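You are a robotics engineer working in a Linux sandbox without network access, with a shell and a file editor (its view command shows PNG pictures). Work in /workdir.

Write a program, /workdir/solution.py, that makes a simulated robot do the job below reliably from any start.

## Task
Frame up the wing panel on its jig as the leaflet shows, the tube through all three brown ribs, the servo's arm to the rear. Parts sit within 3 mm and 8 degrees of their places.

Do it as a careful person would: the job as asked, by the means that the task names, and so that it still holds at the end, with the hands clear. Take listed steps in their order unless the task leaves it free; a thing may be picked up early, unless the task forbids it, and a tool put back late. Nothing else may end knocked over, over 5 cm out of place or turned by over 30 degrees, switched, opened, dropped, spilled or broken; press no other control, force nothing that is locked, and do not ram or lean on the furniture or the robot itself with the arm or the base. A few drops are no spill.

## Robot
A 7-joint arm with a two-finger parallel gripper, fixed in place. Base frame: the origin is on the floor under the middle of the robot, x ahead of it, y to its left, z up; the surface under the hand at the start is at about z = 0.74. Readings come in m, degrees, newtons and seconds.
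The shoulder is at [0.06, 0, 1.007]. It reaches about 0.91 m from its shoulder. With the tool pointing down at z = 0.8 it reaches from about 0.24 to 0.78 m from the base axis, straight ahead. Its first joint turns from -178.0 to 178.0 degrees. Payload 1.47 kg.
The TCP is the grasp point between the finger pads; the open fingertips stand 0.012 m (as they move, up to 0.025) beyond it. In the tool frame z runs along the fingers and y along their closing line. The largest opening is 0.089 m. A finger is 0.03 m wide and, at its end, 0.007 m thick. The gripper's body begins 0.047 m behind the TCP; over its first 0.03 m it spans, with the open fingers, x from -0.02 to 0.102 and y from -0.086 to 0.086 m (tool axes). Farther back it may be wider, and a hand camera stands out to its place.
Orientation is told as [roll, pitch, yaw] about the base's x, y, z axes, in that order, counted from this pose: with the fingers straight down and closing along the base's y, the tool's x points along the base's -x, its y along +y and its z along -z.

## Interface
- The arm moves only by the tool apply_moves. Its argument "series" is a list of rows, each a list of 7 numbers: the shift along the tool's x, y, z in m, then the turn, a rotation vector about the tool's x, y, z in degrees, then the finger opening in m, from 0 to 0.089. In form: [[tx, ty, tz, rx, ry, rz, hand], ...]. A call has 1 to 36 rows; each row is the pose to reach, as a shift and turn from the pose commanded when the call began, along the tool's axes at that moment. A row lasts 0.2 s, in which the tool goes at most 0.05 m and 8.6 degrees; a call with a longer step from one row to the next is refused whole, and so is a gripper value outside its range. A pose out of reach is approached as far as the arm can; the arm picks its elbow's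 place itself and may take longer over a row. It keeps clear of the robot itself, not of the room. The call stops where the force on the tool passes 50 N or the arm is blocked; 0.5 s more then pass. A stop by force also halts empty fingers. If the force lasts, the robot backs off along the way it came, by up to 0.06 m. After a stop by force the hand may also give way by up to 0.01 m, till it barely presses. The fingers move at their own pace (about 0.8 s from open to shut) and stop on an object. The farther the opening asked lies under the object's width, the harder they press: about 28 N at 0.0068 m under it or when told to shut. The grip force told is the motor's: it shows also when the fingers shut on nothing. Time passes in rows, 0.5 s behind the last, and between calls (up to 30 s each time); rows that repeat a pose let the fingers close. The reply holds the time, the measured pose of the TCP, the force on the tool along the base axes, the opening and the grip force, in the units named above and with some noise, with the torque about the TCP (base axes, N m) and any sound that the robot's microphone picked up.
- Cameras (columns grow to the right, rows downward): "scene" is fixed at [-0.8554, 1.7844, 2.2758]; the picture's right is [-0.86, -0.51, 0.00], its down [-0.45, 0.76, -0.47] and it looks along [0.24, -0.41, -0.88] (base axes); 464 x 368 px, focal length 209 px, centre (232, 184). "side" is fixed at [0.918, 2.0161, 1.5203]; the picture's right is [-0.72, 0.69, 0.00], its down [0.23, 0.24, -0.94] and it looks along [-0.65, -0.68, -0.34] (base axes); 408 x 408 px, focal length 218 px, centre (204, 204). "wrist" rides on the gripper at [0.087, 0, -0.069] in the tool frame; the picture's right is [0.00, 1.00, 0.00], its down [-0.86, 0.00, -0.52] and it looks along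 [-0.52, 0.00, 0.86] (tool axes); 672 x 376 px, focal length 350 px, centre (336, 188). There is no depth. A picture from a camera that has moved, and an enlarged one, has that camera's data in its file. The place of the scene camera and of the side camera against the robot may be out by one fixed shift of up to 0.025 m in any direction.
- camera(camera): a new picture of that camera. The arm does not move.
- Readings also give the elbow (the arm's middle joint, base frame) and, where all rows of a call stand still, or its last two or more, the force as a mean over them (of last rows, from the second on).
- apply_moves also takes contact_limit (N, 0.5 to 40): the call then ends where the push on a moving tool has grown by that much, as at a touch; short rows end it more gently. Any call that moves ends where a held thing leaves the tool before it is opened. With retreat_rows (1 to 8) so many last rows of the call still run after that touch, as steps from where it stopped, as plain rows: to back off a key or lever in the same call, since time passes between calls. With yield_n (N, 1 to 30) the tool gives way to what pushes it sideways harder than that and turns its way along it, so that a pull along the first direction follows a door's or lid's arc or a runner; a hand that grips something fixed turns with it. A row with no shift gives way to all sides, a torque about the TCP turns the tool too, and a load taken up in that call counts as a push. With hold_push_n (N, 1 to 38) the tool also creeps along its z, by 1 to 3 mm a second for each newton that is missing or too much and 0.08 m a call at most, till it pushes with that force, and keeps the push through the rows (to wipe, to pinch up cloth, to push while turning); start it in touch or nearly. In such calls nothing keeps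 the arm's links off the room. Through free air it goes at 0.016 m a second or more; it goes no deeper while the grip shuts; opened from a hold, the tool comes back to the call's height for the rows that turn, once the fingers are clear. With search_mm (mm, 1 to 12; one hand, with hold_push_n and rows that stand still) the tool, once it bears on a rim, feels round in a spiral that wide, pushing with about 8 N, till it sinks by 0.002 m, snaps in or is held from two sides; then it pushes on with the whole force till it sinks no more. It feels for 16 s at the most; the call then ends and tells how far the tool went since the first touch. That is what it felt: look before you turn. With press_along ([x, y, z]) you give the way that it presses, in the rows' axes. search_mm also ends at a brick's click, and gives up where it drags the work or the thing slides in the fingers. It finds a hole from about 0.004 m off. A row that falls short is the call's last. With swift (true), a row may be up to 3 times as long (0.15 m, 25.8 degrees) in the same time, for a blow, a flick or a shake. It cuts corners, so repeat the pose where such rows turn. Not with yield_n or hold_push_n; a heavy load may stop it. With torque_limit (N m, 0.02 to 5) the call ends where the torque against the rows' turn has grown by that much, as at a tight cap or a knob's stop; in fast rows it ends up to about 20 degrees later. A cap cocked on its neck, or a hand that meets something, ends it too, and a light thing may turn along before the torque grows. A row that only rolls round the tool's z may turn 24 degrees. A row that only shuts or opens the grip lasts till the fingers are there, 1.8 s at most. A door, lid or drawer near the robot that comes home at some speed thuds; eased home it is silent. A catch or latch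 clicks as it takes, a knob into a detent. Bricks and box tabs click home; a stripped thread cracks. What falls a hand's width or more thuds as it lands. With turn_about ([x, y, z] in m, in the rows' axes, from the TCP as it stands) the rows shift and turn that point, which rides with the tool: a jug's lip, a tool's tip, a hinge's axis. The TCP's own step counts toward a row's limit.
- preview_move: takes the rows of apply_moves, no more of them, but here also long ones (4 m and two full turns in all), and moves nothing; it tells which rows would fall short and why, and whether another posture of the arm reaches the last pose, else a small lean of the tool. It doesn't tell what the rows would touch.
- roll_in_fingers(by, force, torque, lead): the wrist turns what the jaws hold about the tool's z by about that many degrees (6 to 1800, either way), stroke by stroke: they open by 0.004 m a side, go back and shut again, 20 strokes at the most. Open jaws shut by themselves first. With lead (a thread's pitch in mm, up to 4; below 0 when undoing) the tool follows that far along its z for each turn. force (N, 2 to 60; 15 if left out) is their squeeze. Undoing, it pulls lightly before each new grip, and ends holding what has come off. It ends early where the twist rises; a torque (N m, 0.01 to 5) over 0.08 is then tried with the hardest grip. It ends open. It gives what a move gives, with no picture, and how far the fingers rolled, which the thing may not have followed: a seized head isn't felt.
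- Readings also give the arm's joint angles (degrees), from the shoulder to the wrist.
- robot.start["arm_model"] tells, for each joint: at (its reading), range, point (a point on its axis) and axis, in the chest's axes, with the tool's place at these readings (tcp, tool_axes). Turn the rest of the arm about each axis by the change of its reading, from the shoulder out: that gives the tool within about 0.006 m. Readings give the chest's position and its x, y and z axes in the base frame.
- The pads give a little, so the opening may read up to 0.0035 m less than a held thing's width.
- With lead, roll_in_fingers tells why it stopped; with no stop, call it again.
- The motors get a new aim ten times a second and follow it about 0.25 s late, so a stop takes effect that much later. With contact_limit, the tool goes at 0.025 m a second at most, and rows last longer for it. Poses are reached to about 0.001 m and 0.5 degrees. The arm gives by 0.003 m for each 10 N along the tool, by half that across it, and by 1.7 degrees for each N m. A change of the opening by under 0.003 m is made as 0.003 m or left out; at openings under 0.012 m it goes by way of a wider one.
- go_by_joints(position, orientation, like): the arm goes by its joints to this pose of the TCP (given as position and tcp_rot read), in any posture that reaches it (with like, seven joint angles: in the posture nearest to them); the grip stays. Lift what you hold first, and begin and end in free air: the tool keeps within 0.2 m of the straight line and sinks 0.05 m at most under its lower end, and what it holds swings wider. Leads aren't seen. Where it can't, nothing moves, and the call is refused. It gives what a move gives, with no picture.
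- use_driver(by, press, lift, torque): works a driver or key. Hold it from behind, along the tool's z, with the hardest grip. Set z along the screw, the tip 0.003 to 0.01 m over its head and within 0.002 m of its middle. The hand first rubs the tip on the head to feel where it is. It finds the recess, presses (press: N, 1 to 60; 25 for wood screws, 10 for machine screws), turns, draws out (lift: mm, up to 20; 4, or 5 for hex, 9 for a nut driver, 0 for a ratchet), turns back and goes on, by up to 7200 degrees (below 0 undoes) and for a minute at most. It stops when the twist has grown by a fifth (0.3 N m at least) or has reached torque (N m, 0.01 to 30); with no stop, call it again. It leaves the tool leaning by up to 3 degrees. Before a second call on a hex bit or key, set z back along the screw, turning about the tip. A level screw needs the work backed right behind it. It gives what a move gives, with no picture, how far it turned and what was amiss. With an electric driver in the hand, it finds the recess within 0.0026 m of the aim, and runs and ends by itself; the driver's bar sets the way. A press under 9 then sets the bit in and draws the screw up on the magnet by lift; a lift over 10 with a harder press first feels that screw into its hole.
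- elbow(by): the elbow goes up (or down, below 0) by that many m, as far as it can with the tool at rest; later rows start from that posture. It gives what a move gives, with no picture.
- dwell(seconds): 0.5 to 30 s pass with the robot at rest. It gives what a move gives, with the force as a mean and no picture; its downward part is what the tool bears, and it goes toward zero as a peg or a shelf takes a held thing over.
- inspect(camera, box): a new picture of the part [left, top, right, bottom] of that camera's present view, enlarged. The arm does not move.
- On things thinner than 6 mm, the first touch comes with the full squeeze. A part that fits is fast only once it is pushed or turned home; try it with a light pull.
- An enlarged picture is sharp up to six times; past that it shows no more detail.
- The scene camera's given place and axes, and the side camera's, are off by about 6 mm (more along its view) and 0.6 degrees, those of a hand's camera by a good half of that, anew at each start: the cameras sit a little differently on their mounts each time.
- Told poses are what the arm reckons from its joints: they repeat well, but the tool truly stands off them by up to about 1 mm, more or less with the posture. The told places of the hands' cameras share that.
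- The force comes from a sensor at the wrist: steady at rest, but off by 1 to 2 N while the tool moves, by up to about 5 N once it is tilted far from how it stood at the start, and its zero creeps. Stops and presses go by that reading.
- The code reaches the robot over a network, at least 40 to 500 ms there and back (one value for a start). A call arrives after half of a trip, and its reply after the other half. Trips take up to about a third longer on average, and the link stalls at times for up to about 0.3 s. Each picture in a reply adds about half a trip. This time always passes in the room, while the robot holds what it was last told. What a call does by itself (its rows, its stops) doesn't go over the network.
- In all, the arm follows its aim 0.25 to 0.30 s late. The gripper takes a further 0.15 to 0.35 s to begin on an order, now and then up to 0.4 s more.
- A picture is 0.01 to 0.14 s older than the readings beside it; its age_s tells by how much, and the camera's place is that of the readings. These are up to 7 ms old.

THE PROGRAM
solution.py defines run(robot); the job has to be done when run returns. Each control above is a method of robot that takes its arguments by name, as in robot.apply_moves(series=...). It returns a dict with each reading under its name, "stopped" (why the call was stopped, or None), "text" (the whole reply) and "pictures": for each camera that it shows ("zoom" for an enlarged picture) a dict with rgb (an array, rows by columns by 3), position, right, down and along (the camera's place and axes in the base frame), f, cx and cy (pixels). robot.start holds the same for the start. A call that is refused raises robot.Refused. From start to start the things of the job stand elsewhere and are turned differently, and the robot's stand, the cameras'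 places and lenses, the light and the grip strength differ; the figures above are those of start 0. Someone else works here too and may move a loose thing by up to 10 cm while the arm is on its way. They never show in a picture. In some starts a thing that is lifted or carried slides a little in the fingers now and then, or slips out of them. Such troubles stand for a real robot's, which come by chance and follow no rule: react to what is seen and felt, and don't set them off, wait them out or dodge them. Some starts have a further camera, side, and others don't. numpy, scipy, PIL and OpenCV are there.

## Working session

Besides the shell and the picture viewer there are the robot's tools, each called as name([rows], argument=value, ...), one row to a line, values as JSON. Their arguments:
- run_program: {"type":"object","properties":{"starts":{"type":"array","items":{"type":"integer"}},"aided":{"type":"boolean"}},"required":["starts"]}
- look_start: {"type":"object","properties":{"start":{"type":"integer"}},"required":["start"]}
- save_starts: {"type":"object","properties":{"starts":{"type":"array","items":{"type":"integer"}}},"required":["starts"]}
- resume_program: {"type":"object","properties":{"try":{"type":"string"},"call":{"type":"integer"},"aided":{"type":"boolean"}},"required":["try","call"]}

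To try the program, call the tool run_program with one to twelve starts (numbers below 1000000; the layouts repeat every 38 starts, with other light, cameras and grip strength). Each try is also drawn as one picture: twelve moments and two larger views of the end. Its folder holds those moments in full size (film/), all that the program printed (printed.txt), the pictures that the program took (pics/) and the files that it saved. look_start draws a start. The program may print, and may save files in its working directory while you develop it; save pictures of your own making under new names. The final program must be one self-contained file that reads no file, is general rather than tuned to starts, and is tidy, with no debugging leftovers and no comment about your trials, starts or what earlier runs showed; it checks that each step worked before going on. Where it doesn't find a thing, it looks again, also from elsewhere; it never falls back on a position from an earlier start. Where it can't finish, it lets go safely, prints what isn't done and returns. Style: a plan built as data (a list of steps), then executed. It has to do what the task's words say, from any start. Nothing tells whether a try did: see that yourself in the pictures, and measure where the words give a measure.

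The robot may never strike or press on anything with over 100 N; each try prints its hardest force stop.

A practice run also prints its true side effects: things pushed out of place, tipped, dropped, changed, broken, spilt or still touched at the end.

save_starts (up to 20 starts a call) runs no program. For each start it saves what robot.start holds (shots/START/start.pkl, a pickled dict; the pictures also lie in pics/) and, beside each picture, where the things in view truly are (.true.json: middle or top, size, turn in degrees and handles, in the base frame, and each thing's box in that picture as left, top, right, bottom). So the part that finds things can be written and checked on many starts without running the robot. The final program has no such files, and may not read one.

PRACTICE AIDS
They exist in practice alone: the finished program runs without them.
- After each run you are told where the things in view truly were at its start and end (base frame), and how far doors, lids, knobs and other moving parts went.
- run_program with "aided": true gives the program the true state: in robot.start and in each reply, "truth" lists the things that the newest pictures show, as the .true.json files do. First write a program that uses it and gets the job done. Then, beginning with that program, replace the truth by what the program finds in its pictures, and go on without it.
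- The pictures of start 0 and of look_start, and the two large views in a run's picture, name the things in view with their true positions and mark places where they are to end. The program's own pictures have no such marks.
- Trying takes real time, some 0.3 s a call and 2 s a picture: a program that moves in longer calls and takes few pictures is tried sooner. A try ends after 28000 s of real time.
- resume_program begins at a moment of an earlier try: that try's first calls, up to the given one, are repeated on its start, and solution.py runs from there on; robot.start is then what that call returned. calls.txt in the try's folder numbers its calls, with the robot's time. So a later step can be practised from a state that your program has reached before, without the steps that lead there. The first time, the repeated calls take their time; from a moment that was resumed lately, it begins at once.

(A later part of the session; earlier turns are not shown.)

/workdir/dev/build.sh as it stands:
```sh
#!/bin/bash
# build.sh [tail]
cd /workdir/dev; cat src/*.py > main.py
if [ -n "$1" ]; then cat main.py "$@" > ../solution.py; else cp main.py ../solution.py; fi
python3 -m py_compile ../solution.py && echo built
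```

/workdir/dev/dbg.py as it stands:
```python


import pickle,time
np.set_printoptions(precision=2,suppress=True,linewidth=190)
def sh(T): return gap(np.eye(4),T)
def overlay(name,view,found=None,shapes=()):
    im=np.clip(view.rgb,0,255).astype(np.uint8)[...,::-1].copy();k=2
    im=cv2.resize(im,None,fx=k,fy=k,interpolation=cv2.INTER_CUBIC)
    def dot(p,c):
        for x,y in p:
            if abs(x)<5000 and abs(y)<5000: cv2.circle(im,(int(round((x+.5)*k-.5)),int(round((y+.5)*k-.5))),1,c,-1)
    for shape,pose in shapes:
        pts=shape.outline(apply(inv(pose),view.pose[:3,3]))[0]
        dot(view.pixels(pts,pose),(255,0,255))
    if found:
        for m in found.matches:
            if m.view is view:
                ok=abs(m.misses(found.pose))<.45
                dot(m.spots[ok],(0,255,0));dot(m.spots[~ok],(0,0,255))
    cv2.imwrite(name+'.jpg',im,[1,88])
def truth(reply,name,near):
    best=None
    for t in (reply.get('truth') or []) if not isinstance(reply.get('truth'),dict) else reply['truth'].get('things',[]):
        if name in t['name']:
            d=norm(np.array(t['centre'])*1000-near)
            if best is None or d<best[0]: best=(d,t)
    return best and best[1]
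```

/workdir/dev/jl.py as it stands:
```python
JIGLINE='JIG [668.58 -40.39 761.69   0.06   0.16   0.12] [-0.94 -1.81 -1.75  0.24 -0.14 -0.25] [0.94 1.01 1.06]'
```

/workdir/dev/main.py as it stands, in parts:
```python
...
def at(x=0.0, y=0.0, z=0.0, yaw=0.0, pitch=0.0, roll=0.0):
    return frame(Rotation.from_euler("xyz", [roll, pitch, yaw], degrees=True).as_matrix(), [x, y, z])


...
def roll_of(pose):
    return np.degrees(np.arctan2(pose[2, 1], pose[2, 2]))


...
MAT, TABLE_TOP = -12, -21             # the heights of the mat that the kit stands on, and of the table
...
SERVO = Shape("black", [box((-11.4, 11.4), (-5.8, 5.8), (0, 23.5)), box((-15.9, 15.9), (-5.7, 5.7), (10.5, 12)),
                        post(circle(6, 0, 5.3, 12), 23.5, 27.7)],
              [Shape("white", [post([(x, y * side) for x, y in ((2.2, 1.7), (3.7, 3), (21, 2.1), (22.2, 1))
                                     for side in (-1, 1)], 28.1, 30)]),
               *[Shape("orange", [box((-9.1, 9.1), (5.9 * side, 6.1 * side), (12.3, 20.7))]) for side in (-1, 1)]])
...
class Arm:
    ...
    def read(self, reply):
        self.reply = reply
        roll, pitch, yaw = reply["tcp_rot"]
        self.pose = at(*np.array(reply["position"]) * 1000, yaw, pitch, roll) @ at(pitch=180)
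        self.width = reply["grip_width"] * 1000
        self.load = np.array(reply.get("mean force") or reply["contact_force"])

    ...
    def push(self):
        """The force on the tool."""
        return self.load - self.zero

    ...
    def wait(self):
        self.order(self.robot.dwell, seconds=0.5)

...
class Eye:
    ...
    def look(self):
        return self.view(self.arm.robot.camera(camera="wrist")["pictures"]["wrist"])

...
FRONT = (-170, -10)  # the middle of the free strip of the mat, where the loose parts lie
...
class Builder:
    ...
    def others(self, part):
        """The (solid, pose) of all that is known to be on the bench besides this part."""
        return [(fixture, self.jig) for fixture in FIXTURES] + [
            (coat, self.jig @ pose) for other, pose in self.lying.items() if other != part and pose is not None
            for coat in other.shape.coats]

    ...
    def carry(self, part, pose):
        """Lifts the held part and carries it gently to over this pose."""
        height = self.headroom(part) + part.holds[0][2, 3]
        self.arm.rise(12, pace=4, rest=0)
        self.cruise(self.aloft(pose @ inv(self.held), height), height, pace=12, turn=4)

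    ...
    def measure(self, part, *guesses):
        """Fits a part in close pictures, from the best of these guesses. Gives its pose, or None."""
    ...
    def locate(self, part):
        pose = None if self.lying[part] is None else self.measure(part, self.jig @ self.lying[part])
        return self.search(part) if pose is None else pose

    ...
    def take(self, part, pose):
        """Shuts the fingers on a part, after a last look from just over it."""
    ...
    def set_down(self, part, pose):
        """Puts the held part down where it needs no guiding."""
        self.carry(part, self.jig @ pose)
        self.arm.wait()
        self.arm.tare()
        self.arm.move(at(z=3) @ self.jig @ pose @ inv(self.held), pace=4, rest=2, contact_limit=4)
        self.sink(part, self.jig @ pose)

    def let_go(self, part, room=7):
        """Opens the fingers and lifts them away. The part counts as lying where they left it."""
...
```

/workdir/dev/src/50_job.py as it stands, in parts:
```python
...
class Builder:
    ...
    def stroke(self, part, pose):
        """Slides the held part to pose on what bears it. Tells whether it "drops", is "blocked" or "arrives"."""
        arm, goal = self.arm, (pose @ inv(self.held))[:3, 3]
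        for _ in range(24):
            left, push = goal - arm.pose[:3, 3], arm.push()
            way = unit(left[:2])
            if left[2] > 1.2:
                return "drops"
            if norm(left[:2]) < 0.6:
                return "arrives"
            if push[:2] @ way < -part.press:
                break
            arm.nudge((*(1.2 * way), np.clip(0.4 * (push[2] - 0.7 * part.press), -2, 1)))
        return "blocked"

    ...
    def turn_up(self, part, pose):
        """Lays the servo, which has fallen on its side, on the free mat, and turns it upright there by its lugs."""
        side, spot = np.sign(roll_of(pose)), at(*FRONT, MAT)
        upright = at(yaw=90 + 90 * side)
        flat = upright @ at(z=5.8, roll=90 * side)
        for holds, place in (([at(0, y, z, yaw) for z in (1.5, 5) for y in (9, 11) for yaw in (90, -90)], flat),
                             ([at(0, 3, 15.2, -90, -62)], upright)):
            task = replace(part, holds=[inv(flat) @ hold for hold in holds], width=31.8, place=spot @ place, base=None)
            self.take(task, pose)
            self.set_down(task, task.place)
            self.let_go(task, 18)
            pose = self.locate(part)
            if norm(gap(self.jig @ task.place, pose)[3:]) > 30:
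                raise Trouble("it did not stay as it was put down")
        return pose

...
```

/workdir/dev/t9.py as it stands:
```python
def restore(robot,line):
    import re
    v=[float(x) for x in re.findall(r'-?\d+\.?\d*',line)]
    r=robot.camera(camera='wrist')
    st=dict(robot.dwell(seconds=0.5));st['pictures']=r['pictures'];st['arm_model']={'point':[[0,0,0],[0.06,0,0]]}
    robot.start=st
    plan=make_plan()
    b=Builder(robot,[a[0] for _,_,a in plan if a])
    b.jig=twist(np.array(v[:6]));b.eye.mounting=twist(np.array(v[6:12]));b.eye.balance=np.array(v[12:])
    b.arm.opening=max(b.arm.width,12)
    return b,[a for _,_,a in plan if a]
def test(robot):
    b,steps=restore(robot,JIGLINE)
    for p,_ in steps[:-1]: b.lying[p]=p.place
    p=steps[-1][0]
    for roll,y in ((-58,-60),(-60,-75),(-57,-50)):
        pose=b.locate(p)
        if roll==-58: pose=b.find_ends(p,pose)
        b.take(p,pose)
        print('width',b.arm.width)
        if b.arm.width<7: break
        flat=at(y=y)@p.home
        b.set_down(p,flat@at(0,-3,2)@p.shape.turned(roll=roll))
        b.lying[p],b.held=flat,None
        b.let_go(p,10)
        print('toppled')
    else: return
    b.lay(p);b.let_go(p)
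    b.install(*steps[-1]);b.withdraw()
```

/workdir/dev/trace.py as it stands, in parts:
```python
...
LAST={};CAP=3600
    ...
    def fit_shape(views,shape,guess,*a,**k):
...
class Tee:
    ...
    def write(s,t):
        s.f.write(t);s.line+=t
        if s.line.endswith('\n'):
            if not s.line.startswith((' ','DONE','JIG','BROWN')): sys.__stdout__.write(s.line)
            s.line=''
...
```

```bash
cd /workdir/dev; echo "JIGLINE='$(head -1 ../runs/040_start332/log.txt)'" > jl.py
python3 - <<'E'
src=open('t9.py').read().split('def test')[0]
open('t11.py','w').write(src+'''def test(robot):
    b,steps=restore(robot,JIGLINE)
    for p,_ in steps[:13]: b.lying[p]=p.place
    part=steps[13][0];assert part.name=='servo'
    b.lying[part]=at(-170,-12.4,-6,180,0,91)
    for tilt in TILTS:
        pose=b.locate(part)
        spot=at(*FRONT,MAT)
        side=np.sign(roll_of(pose)) if abs(roll_of(pose))>40 else 1
        upright=at(yaw=90+90*side);flat=upright@at(z=5.8,roll=90*side)
        hold=inv(flat)@at(0,3,15.2,-90,-62)
        if abs(roll_of(pose))<40:
            task=replace(part,holds=[inv(flat)@at(0,3,15.2,-90,-62)@at(z=3)],width=31.8,place=spot@flat@at(0,3*side,0),base=None,short=6)
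            task.holds=[inv(flat)@at(0,5.5,15.2,-90,-50)];task.holds=[at(0,0,9,90)];task.place=spot@upright@at(z=8,roll=50*side)
            b.take(task,pose);b.set_down(task,task.place);b.let_go(task,18);b.lying[part]=spot@flat
            pose=b.locate(part);print('toppled',roll_of(pose))
            if abs(roll_of(pose))<40: continue
        task=replace(part,holds=[hold],width=31.8,place=spot@upright@at(z=5.8*np.sin(np.radians(abs(tilt))),roll=tilt*side),base=None)
        b.take(task,pose)
        b.carry(task,b.jig@task.place);b.arm.wait()
        v=b.eye.look();f=fit_shape([v],SERVO,v.tool@b.held,(1,1,1,10,1,1),(3,2,1,.7),b.others(part),at(z=11))
        overlay('held%d'%LAST['n'],v,f,[(SERVO,f.pose)])
        b.set_down(task,task.place)
        v=b.eye.look();f=fit_shape([v],SERVO,v.tool@b.held,(1,1,1,10,1,1),(3,2,1,.7),b.others(part),at(z=11))
        overlay('down%d'%LAST['n'],v,f,[(SERVO,f.pose)])
        b.let_go(task,18)
        b.lying[part]=spot@upright
        pose=b.measure(part,b.jig@spot@upright,b.jig@spot@at(y=6)@flat)
        print('tilt',tilt,'->',None if pose is None else roll_of(pose))
TILTS=(0,10,0,10,10,10)
''')
E
./build.sh dbg.py trace.py jl.py t11.py
```

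```text
built
```

resume_program(try="040_start332", call=620)

```text
start 332: the program ran to its end; ended at 1454 s after 330 calls; force stops 0; side effects: none; picture: runs/042_start332/film.png
truly, at the start (base frame, m): tall slotted spar middle [0.55, -0.316, 0.757], turned 0.0 degrees; low slotted spar middle [0.55, -0.35, 0.755], turned 0.0 degrees; wing rib middle [0.626, 0.174, 0.761], turned -90.0 degrees; carbon joiner tube middle [0.42, 0.02, 0.761], turned -90.0 degrees; servo mount middle [0.398, -0.242, 0.759], turned -153.0 degrees; wing servo middle [0.343, 0.056, 0.746], turned -48.0 degrees; carbon top spar middle [0.55, -0.384, 0.762], turned 0.0 degrees; leading edge strip middle [0.55, -0.418, 0.766], turned 0.0 degrees; trailing edge strip middle [0.55, -0.464, 0.763], turned 0.0 degrees; green kit board middle [0.55, -0.09, 0.751], turned -90.0 degrees; wing jig middle [0.57, -0.09, 0.759], turned -90.0 degrees
truly, at the end (base frame, m): tall slotted spar middle [0.534, -0.091, 0.769], turned -90.0 degrees; wing servo middle [0.396, -0.1, 0.764], turned 87.0 degrees; leading edge strip middle [0.55, -0.418, 0.766], turned 0.0 degrees; trailing edge strip middle [0.55, -0.464, 0.763], turned 0.0 degrees; green kit board middle [0.55, -0.09, 0.751], turned -90.0 degrees; wing jig middle [0.57, -0.09, 0.759], turned -90.0 degrees
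tilt 0 -> 0.3704592610828546
toppled 90.91102501311285
tilt 10 -> 0.3879296305854229
toppled 92.14350841427382
tilt 0 -> 0.4748553713256264
toppled 90.47077907764711
tilt 10 -> 0.4102608727104803
toppled 90.74045135997744
tilt 10 -> 0.4458414188024856
toppled 91.01367594930659
tilt 10 -> 0.184967013123286
```

```bash
cd /workdir; grep -E "SINK|tilt|toppled|fit\[test" runs/042_start332/log.txt | cut -c1-140; ls runs/042_start332/*.jpg
```

```text
   fit[test] n5 0.81 64 [ 1.46  0.02  2.21  1.13 -0.33 -0.2 ] 
   SINK 3.7
   fit[test] n6 0.68 56 [ 1.49  0.36  2.16  2.29 -0.41 -0.19] 
tilt 0 -> 0.3704592610828546
   SINK -2.1
toppled 90.91102501311285
   fit[test] n15 0.84 69 [ 1.57  0.71  2.1   3.89 -1.08 -0.34] 
   SINK -1.5
   fit[test] n16 0.79 65 [ 1.56  0.92  2.16  3.5  -1.04 -0.36] 
tilt 10 -> 0.3879296305854229
   SINK -2.1
toppled 92.14350841427382
   fit[test] n25 0.81 64 [ 1.32 -0.23  2.15  0.39  0.41 -0.28] 
   SINK 3.7
   fit[test] n26 0.70 55 [ 1.39 -0.13  2.15  0.86  0.29 -0.06] 
tilt 0 -> 0.4748553713256264
   SINK -2.8
toppled 90.47077907764711
   fit[test] n35 0.74 61 [ 1.51  0.57  2.26  2.95 -0.9  -0.29] 
   SINK -1.3
   fit[test] n36 0.75 60 [ 1.53  1.45  2.34  4.29 -1.03 -0.32] 
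tilt 10 -> 0.4102608727104803
   SINK -2.6
toppled 90.74045135997744
   fit[test] n45 0.73 60 [ 1.44  0.74  2.19  2.88 -0.27 -0.22] 
   SINK -1.3
   fit[test] n46 0.74 61 [ 1.51  1.45  2.13  4.69 -0.58 -0.23] 
tilt 10 -> 0.4458414188024856
   SINK -2.5
toppled 91.01367594930659
   fit[test] n55 0.76 62 [ 1.53  0.23  1.66  1.81 -0.82 -0.23] 
   SINK -0.4
   fit[test] n56 0.72 59 [ 1.58  0.99  1.72  2.94 -0.98 -0.07] 
tilt 10 -> 0.184967013123286
runs/042_start332/down16.jpg
runs/042_start332/down26.jpg
runs/042_start332/down36.jpg
runs/042_start332/down46.jpg
runs/042_start332/down56.jpg
runs/042_start332/down6.jpg
runs/042_start332/held15.jpg
runs/042_start332/held25.jpg
runs/042_start332/held35.jpg
runs/042_start332/held45.jpg
runs/042_start332/held5.jpg
runs/042_start332/held55.jpg
runs/042_start332/v008_measure_0.jpg
runs/042_start332/v008_measure_1.jpg
runs/042_start332/v018_measure_0.jpg
runs/042_start332/v018_measure_1.jpg
runs/042_start332/v028_measure_0.jpg
runs/042_start332/v028_measure_1.jpg
runs/042_start332/v038_measure_0.jpg
runs/042_start332/v038_measure_1.jpg
runs/042_start332/v048_measure_0.jpg
runs/042_start332/v048_measure_1.jpg
runs/042_start332/v058_measure_0.jpg
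runs/042_start332/v058_measure_1.jpg
```

```bash
cd /workdir/dev; cp -r src src_v6; python3 - <<'E'
p='src/50_job.py';s=open(p).read()
a="""([at(0, 3, 15.2, -90, -62)], upright)):"""
b="""([at(0, 3, 15.2, -90, -62)], upright @ at(z=1, roll=10 * side))):"""
assert a in s;s=s.replace(a,b)
a="""            if push[:2] @ way < -part.press:
"""
b="""            if push[:2] @ way < -part.press or abs(arm.width - part.width) > 3:
"""
assert a in s;s=s.replace(a,b)
open(p,'w').write(s)
E
awk 'length>120' src/*.py; ./build.sh dbg.py trace.py
```

```text
built
```

run_program(starts=[353,354,355,356,357,358,359,360,361,362,363,364])

```text
start 353: the program ran to its end; ended at 1432 s after 1097 calls; force stops 0; side effects: wg jig is still touched; wg lead is still touched; picture: runs/043_start353/film.png
truly, at the start (base frame, m): tall slotted spar middle [0.55, -0.366, 0.757], turned 0.0 degrees; low slotted spar middle [0.55, -0.4, 0.755], turned 0.0 degrees; root rib middle [0.461, 0.198, 0.761], turned -90.0 degrees; root rib middle [0.626, 0.161, 0.761], turned -90.0 degrees; root rib middle [0.461, 0.087, 0.761], turned -90.0 degrees; wing rib middle [0.461, 0.235, 0.761], turned -90.0 degrees; wing rib middle [0.461, 0.161, 0.761], turned -90.0 degrees; wing rib middle [0.461, 0.124, 0.761], turned -90.0 degrees; wing rib middle [0.626, 0.235, 0.761], turned -90.0 degrees; wing rib middle [0.626, 0.198, 0.761], turned -90.0 degrees; wing rib middle [0.626, 0.124, 0.761], turned -90.0 degrees; carbon joiner tube middle [0.42, -0.03, 0.761], turned -90.0 degrees; servo mount middle [0.389, -0.288, 0.759], turned 126.0 degrees; carbon top spar middle [0.55, -0.434, 0.762], turned 0.0 degrees; leading edge strip middle [0.55, -0.468, 0.766],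 turned 0.0 degrees; trailing edge strip middle [0.55, -0.514, 0.763], turned 0.0 degrees
truly, at the end (base frame, m): tall slotted spar middle [0.534, -0.141, 0.769], turned -90.0 degrees; low slotted spar middle [0.604, -0.14, 0.767], turned -90.0 degrees; root rib middle [0.566, 0.02, 0.773], turned -90.0 degrees; root rib middle [0.566, -0.021, 0.773], turned -89.0 degrees; root rib middle [0.566, -0.061, 0.773], turned -89.0 degrees; wing rib middle [0.566, -0.101, 0.773], turned -89.0 degrees; wing rib middle [0.566, -0.22, 0.773], turned -89.0 degrees; wing rib middle [0.566, -0.26, 0.773], turned -90.0 degrees; wing rib middle [0.566, -0.14, 0.773], turned -90.0 degrees; wing rib middle [0.566, -0.18, 0.773], turned -90.0 degrees; wing rib middle [0.566, -0.3, 0.773], turned -90.0 degrees; servo mount middle [0.568, -0.201, 0.771], turned -90.0 degrees; wing servo middle [0.571, -0.2, 0.779], turned -90.0 degrees; carbon top spar middle [0.55, -0.434, 0.762], turned 0.0 degrees; leading edge strip middle [0.496, -0.142, 0.775], turned -90.0 degrees; trailing edge strip middle [0.641, -0.14, 0.765], turned -90.0 degrees
trailing edge: it is not between the fingers
trailing edge: it is not to be seen
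trailing edge: the fingers did not get hold of it
Traceback (most recent call last):
  File "solution.py", line 1469, in run
    try: (globals().get('test') or run0)(robot)
         ~~~~~~~~~~~~~~~~~~~~~~~~~~~~~~~^^^^^^^
  File "solution.py", line 1348, in run
    action(builder, *arguments)
    ~~~~~~^^^^^^^^^^^^^^^^^^^^^
  File "solution.py", line 1439, in g
    r=f(self,*a,**k);after(self,r,*a);return r
  File "solution.py", line 1285, in install
    put(self, part)
    ~~~^^^^^^^^^^^^
  File "solution.py", line 1138, in lower
    if self.settle(part, aim):
       ~~~~~~~~~~~^^^^^^^^^^^
  File "solution.py", line 1116, in settle
    outcome = self.rub(part, here(height))
  File "solution.py", line 1439, in g
    r=f(self,*a,**k);after(self,r,*a);return r
  File "solution.py", line 1100, in rub
    back = there if there == "drops" else self.stroke(part, pose @ at(-x, -y))
                                          ~~~~~~~~~~~^^^^^^^^^^^^^^^^^^^^^^^^^
  File "solution.py", line 1093, in stroke
    arm.nudge((*(1.2 * way), np.clip(0.4 * (push[2] - 0.7 * part.press), -2, 1)))
    ~~~~~~~~~^^^^^^^^^^^^^^^^^^^^^^^^^^^^^^^^^^^^^^^^^^^^^^^^^^^^^^^^^^^^^^^^^^^^
  File "solution.py", line 664, in nudge
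    if not self.rows([np.r_[shift @ self.pose[:3, :3], 0, 0, 0]] * 3):
           ~~~~~~~~~^^^^^^^^^^^^^^^^^^^^^^^^^^^^^^^^^^^^^^^^^^^^^^^^^
  File "solution.py", line 1418, in rows2
    if time.time()-LAST['t0']>CAP: raise SystemError('time cap')
                                   ^^^^^^^^^^^^^^^^^^^^^^^^^^^^^
SystemError: time cap

start 354: the program ran to its end; ended at 1163 s after 779 calls; force stops 0; side effects: none; picture: runs/043_start354/film.png
truly, at the start (base frame, m): tall slotted spar middle [0.6, -0.216, 0.757], turned 0.0 degrees; low slotted spar middle [0.6, -0.25, 0.755], turned 0.0 degrees; root rib middle [0.511, 0.348, 0.761], turned -90.0 degrees; root rib middle [0.676, 0.311, 0.761], turned -90.0 degrees; root rib middle [0.511, 0.237, 0.761], turned -90.0 degrees; wing rib middle [0.511, 0.385, 0.761], turned -90.0 degrees; wing rib middle [0.511, 0.274, 0.761], turned -90.0 degrees; wing rib middle [0.676, 0.385, 0.761], turned -90.0 degrees; wing rib middle [0.676, 0.348, 0.761], turned -90.0 degrees; wing rib middle [0.676, 0.274, 0.761], turned -90.0 degrees; carbon joiner tube middle [0.47, 0.12, 0.761], turned -90.0 degrees; servo mount middle [0.454, -0.042, 0.759], turned -5.0 degrees; wing servo middle [0.442, -0.147, 0.764], turned -50.0 degrees; carbon top spar middle [0.6, -0.284, 0.762], turned 0.0 degrees; leading edge strip middle [0.6, -0.318, 0.766], turned 0.0 degrees; trailing edge strip middle [0.6, -0.364, 0.763], turned 0.0 degrees
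truly, at the end (base frame, m): tall slotted spar middle [0.583, 0.01, 0.769], turned -90.0 degrees; low slotted spar middle [0.653, 0.011, 0.767], turned -90.0 degrees; root rib middle [0.615, 0.17, 0.773], turned -89.0 degrees; root rib middle [0.615, 0.13, 0.773], turned -89.0 degrees; root rib middle [0.615, 0.09, 0.773], turned -89.0 degrees; wing rib middle [0.615, 0.051, 0.773], turned -90.0 degrees; wing rib middle [0.615, -0.07, 0.773], turned -90.0 degrees; wing rib middle [0.615, -0.11, 0.773], turned -90.0 degrees; wing rib middle [0.615, 0.011, 0.773], turned -90.0 degrees; wing rib middle [0.615, -0.03, 0.773], turned -90.0 degrees; wing rib middle [0.615, -0.15, 0.773], turned -90.0 degrees; carbon joiner tube middle [0.604, 0.151, 0.772], turned -89.0 degrees; servo mount middle [0.618, -0.049, 0.771], turned -90.0 degrees; wing servo middle [0.621, -0.049, 0.779], turned -90.0 degrees; carbon top spar middle [0.583, 0.009, 0.783], turned -90.0 degrees; leading edge strip middle [0.547, 0.01, 0.768], turned -90.0 degrees
The wing panel is framed up.

start 355: the program ran to its end; ended at 1105 s after 776 calls; force stops 0; side effects: none; picture: runs/043_start355/film.png
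truly, at the start (base frame, m): tall slotted spar middle [0.6, -0.266, 0.757], turned 0.0 degrees; low slotted spar middle [0.6, -0.3, 0.755], turned 0.0 degrees; root rib middle [0.676, 0.261, 0.761], turned -90.0 degrees; root rib middle [0.511, 0.187, 0.761], turned -90.0 degrees; wing rib middle [0.511, 0.335, 0.761], turned -90.0 degrees; wing rib middle [0.511, 0.224, 0.761], turned -90.0 degrees; wing rib middle [0.676, 0.335, 0.761], turned -90.0 degrees; wing rib middle [0.676, 0.298, 0.761], turned -90.0 degrees; wing rib middle [0.676, 0.224, 0.761], turned -90.0 degrees; carbon joiner tube middle [0.47, 0.07, 0.761], turned -90.0 degrees; servo mount middle [0.422, 0.017, 0.759], turned -170.0 degrees; wing servo middle [0.421, -0.231, 0.764], turned 175.0 degrees; carbon top spar middle [0.6, -0.334, 0.762], turned 0.0 degrees; leading edge strip middle [0.6, -0.368, 0.766], turned 0.0 degrees; trailing edge strip middle [0.6, -0.414, 0.763], turned 0.0 degrees
truly, at the end (base frame, m): tall slotted spar middle [0.583, -0.039, 0.769], turned -90.0 degrees; low slotted spar middle [0.653, -0.039, 0.767], turned -90.0 degrees; root rib middle [0.615, 0.121, 0.773], turned -90.0 degrees; root rib middle [0.615, 0.081, 0.773], turned -90.0 degrees; root rib middle [0.615, 0.041, 0.773], turned -90.0 degrees; wing rib middle [0.615, 0.001, 0.773], turned -90.0 degrees; wing rib middle [0.615, -0.119, 0.773], turned -90.0 degrees; wing rib middle [0.615, -0.159, 0.773], turned -90.0 degrees; wing rib middle [0.615, -0.039, 0.773], turned -90.0 degrees; wing rib middle [0.615, -0.079, 0.773], turned -90.0 degrees; wing rib middle [0.615, -0.199, 0.773], turned -90.0 degrees; carbon joiner tube middle [0.604, 0.102, 0.772], turned -90.0 degrees; servo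 mount middle [0.618, -0.098, 0.771], turned -90.0 degrees; wing servo middle [0.62, -0.098, 0.779], turned -90.0 degrees; carbon top spar middle [0.583, -0.039, 0.783], turned -90.0 degrees; leading edge strip middle [0.548, -0.039, 0.768], turned -90.0 degrees
servo: it is not between the fingers
The wing panel is framed up.

start 356: the program ran to its end; ended at 1061 s after 751 calls; force stops 0; side effects: none; picture: runs/043_start356/film.png
truly, at the start (base frame, m): tall slotted spar middle [0.65, -0.266, 0.757], turned 0.0 degrees; low slotted spar middle [0.65, -0.3, 0.755], turned 0.0 degrees; wing rib middle [0.726, 0.335, 0.761], turned -90.0 degrees; carbon joiner tube middle [0.52, 0.07, 0.761], turned -90.0 degrees; servo mount middle [0.472, 0.048, 0.759], turned -156.0 degrees; wing servo middle [0.544, -0.141, 0.764], turned 10.0 degrees; carbon top spar middle [0.65, -0.334, 0.762], turned 0.0 degrees; leading edge strip middle [0.65, -0.368, 0.766], turned 0.0 degrees; trailing edge strip middle [0.65, -0.414, 0.763], turned 0.0 degrees
truly, at the end (base frame, m): tall slotted spar middle [0.634, -0.04, 0.769], turned -90.0 degrees; low slotted spar middle [0.704, -0.04, 0.767], turned -90.0 degrees; root rib middle [0.666, 0.12, 0.773], turned -90.0 degrees; root rib middle [0.666, 0.08, 0.773], turned -90.0 degrees; root rib middle [0.666, 0.04, 0.773], turned -90.0 degrees; wing rib middle [0.666, 0.0, 0.773], turned -90.0 degrees; wing rib middle [0.666, -0.12, 0.773], turned -90.0 degrees; wing rib middle [0.666, -0.16, 0.773], turned -90.0 degrees; wing rib middle [0.666, -0.04, 0.773], turned -90.0 degrees; wing rib middle [0.666, -0.08, 0.773], turned -90.0 degrees; wing rib middle [0.666, -0.2, 0.773], turned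 -90.0 degrees; carbon joiner tube middle [0.656, 0.1, 0.772], turned -90.0 degrees; servo mount middle [0.667, -0.1, 0.771], turned -90.0 degrees; wing servo middle [0.67, -0.101, 0.779], turned -90.0 degrees; carbon top spar middle [0.634, -0.038, 0.783], turned -90.0 degrees; leading edge strip middle [0.598, -0.04, 0.768], turned -90.0 degrees
The wing panel is framed up.

start 357: the program ran to its end; ended at 1097 s after 726 calls; force stops 0; side effects: none; picture: runs/043_start357/film.png
truly, at the start (base frame, m): tall slotted spar middle [0.6, -0.266, 0.757], turned 0.0 degrees; low slotted spar middle [0.6, -0.3, 0.755], turned 0.0 degrees; root rib middle [0.511, 0.298, 0.761], turned -90.0 degrees; root rib middle [0.676, 0.261, 0.761], turned -90.0 degrees; root rib middle [0.511, 0.187, 0.761], turned -90.0 degrees; wing rib middle [0.511, 0.335, 0.761], turned -90.0 degrees; wing rib middle [0.511, 0.261, 0.761], turned -90.0 degrees; wing rib middle [0.511, 0.224, 0.761], turned -90.0 degrees; wing rib middle [0.676, 0.335, 0.761], turned -90.0 degrees; wing rib middle [0.676, 0.298, 0.761], turned -90.0 degrees; wing rib middle [0.676, 0.224, 0.761], turned -90.0 degrees; carbon joiner tube middle [0.47, 0.07, 0.761], turned -90.0 degrees; servo mount middle [0.428, -0.06, 0.759], turned -175.0 degrees; carbon top spar middle [0.6, -0.334, 0.762], turned 0.0 degrees; leading edge strip middle [0.6, -0.368, 0.766], turned 0.0 degrees; trailing edge strip middle [0.6, -0.414, 0.763], turned 0.0 degrees
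truly, at the end (base frame, m): tall slotted spar middle [0.583, -0.039, 0.769], turned -90.0 degrees; low slotted spar middle [0.653, -0.04, 0.767], turned -90.0 degrees; root rib middle [0.615, 0.121, 0.773], turned -90.0 degrees; root rib middle [0.615, 0.08, 0.773], turned -90.0 degrees; root rib middle [0.615, 0.04, 0.773], turned -90.0 degrees; wing rib middle [0.615, 0.0, 0.773], turned -90.0 degrees; wing rib middle [0.615, -0.12, 0.773], turned -90.0 degrees; wing rib middle [0.615, -0.159, 0.773], turned -90.0 degrees; wing rib middle [0.615, -0.04, 0.773], turned -90.0 degrees; wing rib middle [0.615, -0.079, 0.773], turned -90.0 degrees; wing rib middle [0.615, -0.2, 0.773], turned -90.0 degrees; carbon joiner tube middle [0.605, 0.102, 0.772], turned -90.0 degrees; servo mount middle [0.619, -0.099, 0.771], turned -91.0 degrees; wing servo middle [0.621, -0.099, 0.779], turned -91.0 degrees; carbon top spar middle [0.583, -0.039, 0.783], turned -90.0 degrees; leading edge strip middle [0.548, -0.039, 0.768], turned -90.0 degrees
The wing panel is framed up.

start 358: the program ran to its end; ended at 971 s after 747 calls; force stops 0; side effects: none; picture: runs/043_start358/film.png
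truly, at the start (base frame, m): tall slotted spar middle [0.307, -0.542, 0.757], turned -45.0 degrees; low slotted spar middle [0.283, -0.566, 0.755], turned -45.0 degrees; root rib middle [0.643, -0.08, 0.761], turned -135.0 degrees; root rib middle [0.733, -0.222, 0.761], turned -135.0 degrees; root rib middle [0.564, -0.158, 0.761], turned -135.0 degrees; wing rib middle [0.669, -0.053, 0.761], turned -135.0 degrees; wing rib middle [0.617, -0.106, 0.761], turned -135.0 degrees; wing rib middle [0.59, -0.132, 0.761], turned -135.0 degrees; wing rib middle [0.786, -0.17, 0.761], turned -135.0 degrees; wing rib middle [0.76, -0.196, 0.761], turned -135.0 degrees; carbon joiner tube middle [0.453, -0.212, 0.761], turned -135.0 degrees; servo mount middle [0.298, -0.291, 0.758], turned -69.0 degrees; carbon top spar middle [0.259, -0.59, 0.762], turned -45.0 degrees; leading edge strip middle [0.235, -0.614, 0.766], turned -45.0 degrees; trailing edge strip middle [0.202, -0.646, 0.763], turned -45.0 degrees
truly, at the end (base frame, m): tall slotted spar middle [0.456, -0.371, 0.769], turned -135.0 degrees; low slotted spar middle [0.506, -0.42, 0.767], turned -135.0 degrees; root rib middle [0.592, -0.281, 0.773], turned -135.0 degrees; root rib middle [0.564, -0.309, 0.773], turned -135.0 degrees; root rib middle [0.535, -0.337, 0.773], turned -135.0 degrees; wing rib middle [0.507, -0.365, 0.773], turned -135.0 degrees; wing rib middle [0.422, -0.45, 0.773], turned -135.0 degrees; wing rib middle [0.394, -0.478, 0.773], turned -135.0 degrees; wing rib middle [0.479, -0.394, 0.773], turned -135.0 degrees; wing rib middle [0.451, -0.422, 0.773], turned -135.0 degrees; wing rib middle [0.366, -0.507, 0.773], turned -135.0 degrees; carbon joiner tube middle [0.57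, -0.288, 0.772], turned -135.0 degrees; servo mount middle [0.438, -0.439, 0.771], turned -135.0 degrees; wing servo middle [0.44, -0.44, 0.779], turned -135.0 degrees; carbon top spar middle [0.456, -0.371, 0.783], turned -135.0 degrees; leading edge strip middle [0.431, -0.346, 0.768], turned -135.0 degrees
The wing panel is framed up.

start 359: the program ran to its end; ended at 1302 s after 812 calls; force stops 0; side effects: none; picture: runs/043_start359/film.png
truly, at the start (base frame, m): tall slotted spar middle [0.65, -0.316, 0.757], turned 0.0 degrees; low slotted spar middle [0.65, -0.35, 0.755], turned 0.0 degrees; wing rib middle [0.561, 0.285, 0.761], turned -90.0 degrees; wing rib middle [0.726, 0.174, 0.761], turned -90.0 degrees; carbon joiner tube middle [0.52, 0.02, 0.761], turned -90.0 degrees; servo mount middle [0.512, -0.186, 0.759], turned 37.0 degrees; wing servo middle [0.537, -0.257, 0.764], turned 74.0 degrees; carbon top spar middle [0.65, -0.384, 0.762], turned 0.0 degrees; leading edge strip middle [0.65, -0.418, 0.766], turned 0.0 degrees; trailing edge strip middle [0.65, -0.464, 0.763], turned 0.0 degrees; green kit board middle [0.65, -0.09, 0.751], turned -90.0 degrees; wing jig middle [0.67, -0.09, 0.759], turned -90.0 degrees
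truly, at the end (base frame, m): tall slotted spar middle [0.635, -0.091, 0.769], turned -90.0 degrees; low slotted spar middle [0.705, -0.091, 0.767], turned -90.0 degrees; root rib middle [0.667, 0.069, 0.773], turned -90.0 degrees; root rib middle [0.667, 0.029, 0.773], turned -90.0 degrees; root rib middle [0.666, -0.011, 0.773], turned -90.0 degrees; wing rib middle [0.666, -0.051, 0.773], turned -90.0 degrees; wing rib middle [0.666, -0.171, 0.773], turned -90.0 degrees; wing rib middle [0.666, -0.211, 0.773], turned -90.0 degrees; wing rib middle [0.666, -0.091, 0.773], turned -90.0 degrees; wing rib middle [0.666, -0.131, 0.773], turned -90.0 degrees; wing rib middle [0.666, -0.251, 0.773], turned -90.0 degrees; carbon joiner tube middle [0.657, 0.05, 0.772], turned -90.0 degrees; servo mount middle [0.669, -0.152, 0.771], turned -90.0 degrees; wing servo middle [0.672, -0.152, 0.779], turned -90.0 degrees; carbon top spar middle [0.634, -0.09, 0.783], turned -90.0 degrees; leading edge strip middle [0.599, -0.091, 0.768], turned -90.0 degrees
The wing panel is framed up.

start 360: the program ran to its end; ended at 1262 s after 919 calls; force stops 0; side effects: none; picture: runs/043_start360/film.png
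truly, at the start (base frame, m): tall slotted spar middle [0.65, -0.316, 0.757], turned 0.0 degrees; low slotted spar middle [0.65, -0.35, 0.755], turned 0.0 degrees; root rib middle [0.561, 0.248, 0.761], turned -90.0 degrees; root rib middle [0.726, 0.211, 0.761], turned -90.0 degrees; root rib middle [0.561, 0.137, 0.761], turned -90.0 degrees; wing rib middle [0.561, 0.285, 0.761], turned -90.0 degrees; wing rib middle [0.561, 0.211, 0.761], turned -90.0 degrees; wing rib middle [0.561, 0.174, 0.761], turned -90.0 degrees; wing rib middle [0.726, 0.285, 0.761], turned -90.0 degrees; wing rib middle [0.726, 0.248, 0.761], turned -90.0 degrees; wing rib middle [0.726, 0.174, 0.761], turned -90.0 degrees; carbon joiner tube middle [0.52, 0.02, 0.761], turned -90.0 degrees; servo mount middle [0.467, -0.142, 0.759], turned 155.0 degrees; carbon top spar middle [0.65, -0.384, 0.762], turned 0.0 degrees; leading edge strip middle [0.65, -0.418, 0.766], turned 0.0 degrees; trailing edge strip middle [0.65, -0.464, 0.763], turned 0.0 degrees
truly, at the end (base frame, m): tall slotted spar middle [0.634, -0.091, 0.769], turned -90.0 degrees; low slotted spar middle [0.704, -0.091, 0.767], turned -90.0 degrees; root rib middle [0.666, 0.069, 0.773], turned -90.0 degrees; root rib middle [0.666, 0.029, 0.773], turned -90.0 degrees; root rib middle [0.666, -0.011, 0.773], turned -90.0 degrees; wing rib middle [0.666, -0.051, 0.773], turned -90.0 degrees; wing rib middle [0.666, -0.171, 0.773], turned -90.0 degrees; wing rib middle [0.666, -0.211, 0.773], turned -90.0 degrees; wing rib middle [0.666, -0.091, 0.773], turned -90.0 degrees; wing rib middle [0.666, -0.131, 0.773], turned -90.0 degrees; wing rib middle [0.666, -0.251, 0.773], turned -90.0 degrees; carbon joiner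 tube middle [0.657, 0.049, 0.772], turned -90.0 degrees; servo mount middle [0.668, -0.152, 0.771], turned -90.0 degrees; wing servo middle [0.671, -0.152, 0.779], turned -91.0 degrees; carbon top spar middle [0.634, -0.092, 0.783], turned -90.0 degrees; leading edge strip middle [0.598, -0.091, 0.768], turned -90.0 degrees
brown rib at 160 mm: it is not between the fingers
servo mount: it does not go into its place
The wing panel is framed up.

start 361: the program ran to its end; ended at 1235 s after 952 calls; force stops 0; side effects: none; picture: runs/043_start361/film.png
truly, at the start (base frame, m): tall slotted spar middle [0.65, -0.266, 0.757], turned 0.0 degrees; low slotted spar middle [0.65, -0.3, 0.755], turned 0.0 degrees; root rib middle [0.561, 0.298, 0.761], turned -90.0 degrees; root rib middle [0.726, 0.261, 0.761], turned -90.0 degrees; root rib middle [0.561, 0.187, 0.761], turned -90.0 degrees; wing rib middle [0.561, 0.335, 0.761], turned -90.0 degrees; wing rib middle [0.561, 0.261, 0.761], turned -90.0 degrees; wing rib middle [0.561, 0.224, 0.761], turned -90.0 degrees; wing rib middle [0.726, 0.335, 0.761], turned -90.0 degrees; wing rib middle [0.726, 0.298, 0.761], turned -90.0 degrees; wing rib middle [0.726, 0.224, 0.761], turned -90.0 degrees; carbon joiner tube middle [0.52, 0.07, 0.761], turned -90.0 degrees; servo mount middle [0.479, -0.022, 0.759], turned 8.0 degrees; wing servo middle [0.518, -0.223, 0.764], turned -46.0 degrees; carbon top spar middle [0.65, -0.334, 0.762], turned 0.0 degrees; leading edge strip middle [0.65, -0.368, 0.766], turned 0.0 degrees
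truly, at the end (base frame, m): tall slotted spar middle [0.634, -0.041, 0.769], turned -90.0 degrees; low slotted spar middle [0.704, -0.04, 0.767], turned -90.0 degrees; root rib middle [0.666, 0.119, 0.773], turned -90.0 degrees; root rib middle [0.666, 0.079, 0.773], turned -90.0 degrees; root rib middle [0.666, 0.039, 0.773], turned -90.0 degrees; wing rib middle [0.666, -0.001, 0.773], turned -90.0 degrees; wing rib middle [0.666, -0.121, 0.773], turned -90.0 degrees; wing rib middle [0.666, -0.161, 0.773], turned -90.0 degrees; wing rib middle [0.666, -0.041, 0.773], turned -89.0 degrees; wing rib middle [0.666, -0.081, 0.773], turned -90.0 degrees; wing rib middle [0.666, -0.201, 0.773], turned -90.0 degrees; carbon joiner tube middle [0.656, 0.099, 0.772], turned -90.0 degrees; servo mount middle [0.668, -0.102, 0.771], turned -90.0 degrees; wing servo middle [0.671, -0.101, 0.779], turned -90.0 degrees; carbon top spar middle [0.634, -0.042, 0.783], turned -90.0 degrees; leading edge strip middle [0.598, -0.04, 0.768], turned -90.0 degrees
tube: it does not go through the ribs
trailing edge: it is not between the fingers
The wing panel is framed up.

start 362: the program ran to its end; ended at 974 s after 741 calls; force stops 0; side effects: none; picture: runs/043_start362/film.png
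truly, at the start (base frame, m): tall slotted spar middle [0.6, -0.266, 0.757], turned 0.0 degrees; low slotted spar middle [0.6, -0.3, 0.755], turned 0.0 degrees; root rib middle [0.511, 0.298, 0.761], turned -90.0 degrees; root rib middle [0.676, 0.261, 0.761], turned -90.0 degrees; root rib middle [0.511, 0.187, 0.761], turned -90.0 degrees; wing rib middle [0.511, 0.335, 0.761], turned -90.0 degrees; wing rib middle [0.511, 0.261, 0.761], turned -90.0 degrees; wing rib middle [0.511, 0.224, 0.761], turned -90.0 degrees; wing rib middle [0.676, 0.335, 0.761], turned -90.0 degrees; wing rib middle [0.676, 0.298, 0.761], turned -90.0 degrees; wing rib middle [0.676, 0.224, 0.761], turned -90.0 degrees; carbon joiner tube middle [0.47, 0.07, 0.761], turned -90.0 degrees; servo mount middle [0.413, -0.018, 0.757], turned -176.0 degrees; wing servo middle [0.476, -0.203, 0.764], turned -136.0 degrees; carbon top spar middle [0.6, -0.334, 0.762], turned 0.0 degrees; leading edge strip middle [0.6, -0.368, 0.766], turned 0.0 degrees
truly, at the end (base frame, m): tall slotted spar middle [0.583, -0.04, 0.769], turned -90.0 degrees; low slotted spar middle [0.653, -0.04, 0.767], turned -90.0 degrees; root rib middle [0.615, 0.12, 0.773], turned -90.0 degrees; root rib middle [0.615, 0.08, 0.773], turned -90.0 degrees; root rib middle [0.615, 0.04, 0.773], turned -90.0 degrees; wing rib middle [0.615, 0.0, 0.773], turned -90.0 degrees; wing rib middle [0.615, -0.12, 0.773], turned -90.0 degrees; wing rib middle [0.615, -0.16, 0.773], turned -90.0 degrees; wing rib middle [0.615, -0.04, 0.773], turned -90.0 degrees; wing rib middle [0.615, -0.08, 0.773], turned -90.0 degrees; wing rib middle [0.616, -0.2, 0.773], turned -90.0 degrees; carbon joiner tube middle [0.605, 0.101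, 0.772], turned -90.0 degrees; servo mount middle [0.617, -0.099, 0.771], turned -90.0 degrees; wing servo middle [0.619, -0.1, 0.779], turned -90.0 degrees; carbon top spar middle [0.583, -0.04, 0.783], turned -90.0 degrees; leading edge strip middle [0.547, -0.04, 0.768], turned -90.0 degrees
The wing panel is framed up.

start 363: the program ran to its end; ended at 1345 s after 862 calls; force stops 0; side effects: none; picture: runs/043_start363/film.png
truly, at the start (base frame, m): tall slotted spar middle [0.55, -0.266, 0.757], turned 0.0 degrees; root rib middle [0.461, 0.298, 0.761], turned -90.0 degrees; root rib middle [0.626, 0.261, 0.761], turned -90.0 degrees; root rib middle [0.461, 0.187, 0.761], turned -90.0 degrees; wing rib middle [0.461, 0.335, 0.761], turned -90.0 degrees; wing rib middle [0.461, 0.261, 0.761], turned -90.0 degrees; wing rib middle [0.461, 0.224, 0.761], turned -90.0 degrees; wing rib middle [0.626, 0.335, 0.761], turned -90.0 degrees; wing rib middle [0.626, 0.298, 0.761], turned -90.0 degrees; wing rib middle [0.626, 0.224, 0.761], turned -90.0 degrees; carbon joiner tube middle [0.42, 0.07, 0.761], turned -90.0 degrees; carbon top spar middle [0.55, -0.334, 0.762], turned 0.0 degrees; leading edge strip middle [0.55, -0.368, 0.766], turned 0.0 degrees; trailing edge strip middle [0.55, -0.414, 0.763], turned 0.0 degrees; sunscreen middle [0.415, 0.585, 0.781], turned -100.0 degrees; field tray middle [0.545, 0.63, 0.755], turned 0.0 degrees
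truly, at the end (base frame, m): tall slotted spar middle [0.534, -0.041, 0.769], turned -90.0 degrees; low slotted spar middle [0.604, -0.041, 0.767], turned -90.0 degrees; root rib middle [0.566, 0.119, 0.773], turned -90.0 degrees; root rib middle [0.566, 0.079, 0.773], turned -90.0 degrees; root rib middle [0.566, 0.039, 0.773], turned -90.0 degrees; wing rib middle [0.566, -0.001, 0.773], turned -90.0 degrees; wing rib middle [0.566, -0.121, 0.773], turned -90.0 degrees; wing rib middle [0.566, -0.161, 0.773], turned -90.0 degrees; wing rib middle [0.566, -0.041, 0.773], turned -90.0 degrees; wing rib middle [0.566, -0.081, 0.773], turned -90.0 degrees; wing rib middle [0.566, -0.201, 0.773], turned -90.0 degrees; carbon joiner tube middle [0.556, 0.099, 0.772], turned -90.0 degrees; servo mount middle [0.569, -0.102, 0.771], turned -90.0 degrees; wing servo middle [0.571, -0.102, 0.779], turned -90.0 degrees; carbon top spar middle [0.534, -0.041, 0.783], turned -90.0 degrees; leading edge strip middle [0.498, -0.04, 0.768], turned -90.0 degrees
truly, parts that move: teal mailer front wall turns from 90 (shut) to 0 (open) degrees: 0 at the start, 0 to 0 on the way, 0 at the end
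low spar: it is not between the fingers
The wing panel is framed up.

start 364: the program ran to its end; ended at 1214 s after 904 calls; force stops 0; side effects: none; picture: runs/043_start364/film.png
truly, at the start (base frame, m): tall slotted spar middle [0.55, -0.316, 0.757], turned 0.0 degrees; low slotted spar middle [0.55, -0.35, 0.755], turned 0.0 degrees; root rib middle [0.461, 0.248, 0.761], turned -90.0 degrees; root rib middle [0.626, 0.211, 0.761], turned -90.0 degrees; root rib middle [0.461, 0.137, 0.761], turned -90.0 degrees; wing rib middle [0.461, 0.285, 0.761], turned -90.0 degrees; wing rib middle [0.461, 0.211, 0.761], turned -90.0 degrees; wing rib middle [0.461, 0.174, 0.761], turned -90.0 degrees; wing rib middle [0.626, 0.285, 0.761], turned -90.0 degrees; wing rib middle [0.626, 0.248, 0.761], turned -90.0 degrees; wing rib middle [0.626, 0.174, 0.761], turned -90.0 degrees; carbon joiner tube middle [0.42, 0.02, 0.761], turned -90.0 degrees; servo mount middle [0.393, -0.141, 0.759], turned 121.0 degrees; wing servo middle [0.376, -0.212, 0.764], turned 92.0 degrees; carbon top spar middle [0.55, -0.384, 0.762], turned 0.0 degrees; leading edge strip middle [0.55, -0.418, 0.766], turned 0.0 degrees
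truly, at the end (base frame, m): tall slotted spar middle [0.534, -0.091, 0.769], turned -90.0 degrees; low slotted spar middle [0.604, -0.091, 0.767], turned -90.0 degrees; root rib middle [0.565, 0.069, 0.773], turned -90.0 degrees; root rib middle [0.565, 0.029, 0.773], turned -90.0 degrees; root rib middle [0.566, -0.011, 0.773], turned -90.0 degrees; wing rib middle [0.566, -0.051, 0.773], turned -90.0 degrees; wing rib middle [0.566, -0.171, 0.773], turned -90.0 degrees; wing rib middle [0.566, -0.211, 0.773], turned -90.0 degrees; wing rib middle [0.566, -0.091, 0.773], turned -90.0 degrees; wing rib middle [0.566, -0.131, 0.773], turned -90.0 degrees; wing rib middle [0.566, -0.251, 0.773], turned -90.0 degrees; carbon joiner tube middle [0.555, 0.051, 0.772], turned -90.0 degrees; servo mount middle [0.569, -0.151, 0.771], turned -90.0 degrees; wing servo middle [0.571, -0.151, 0.779], turned -90.0 degrees; carbon top spar middle [0.55, -0.384, 0.762], turned 0.0 degrees; leading edge strip middle [0.552, -0.404, 0.764], turned 2.0 degrees
trailing edge: it is not between the fingers
trailing edge: the fingers met something on the way down
trailing edge: the fingers met something on the way down
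trailing edge: it is not between the fingers
trailing edge: the fingers met something on the way down
trailing edge: the fingers met something on the way down
Could not put in the trailing edge: it does not sit in its place.
Not done: put in the trailing edge; put in the leading edge; put in the top spar; clear the hand
```

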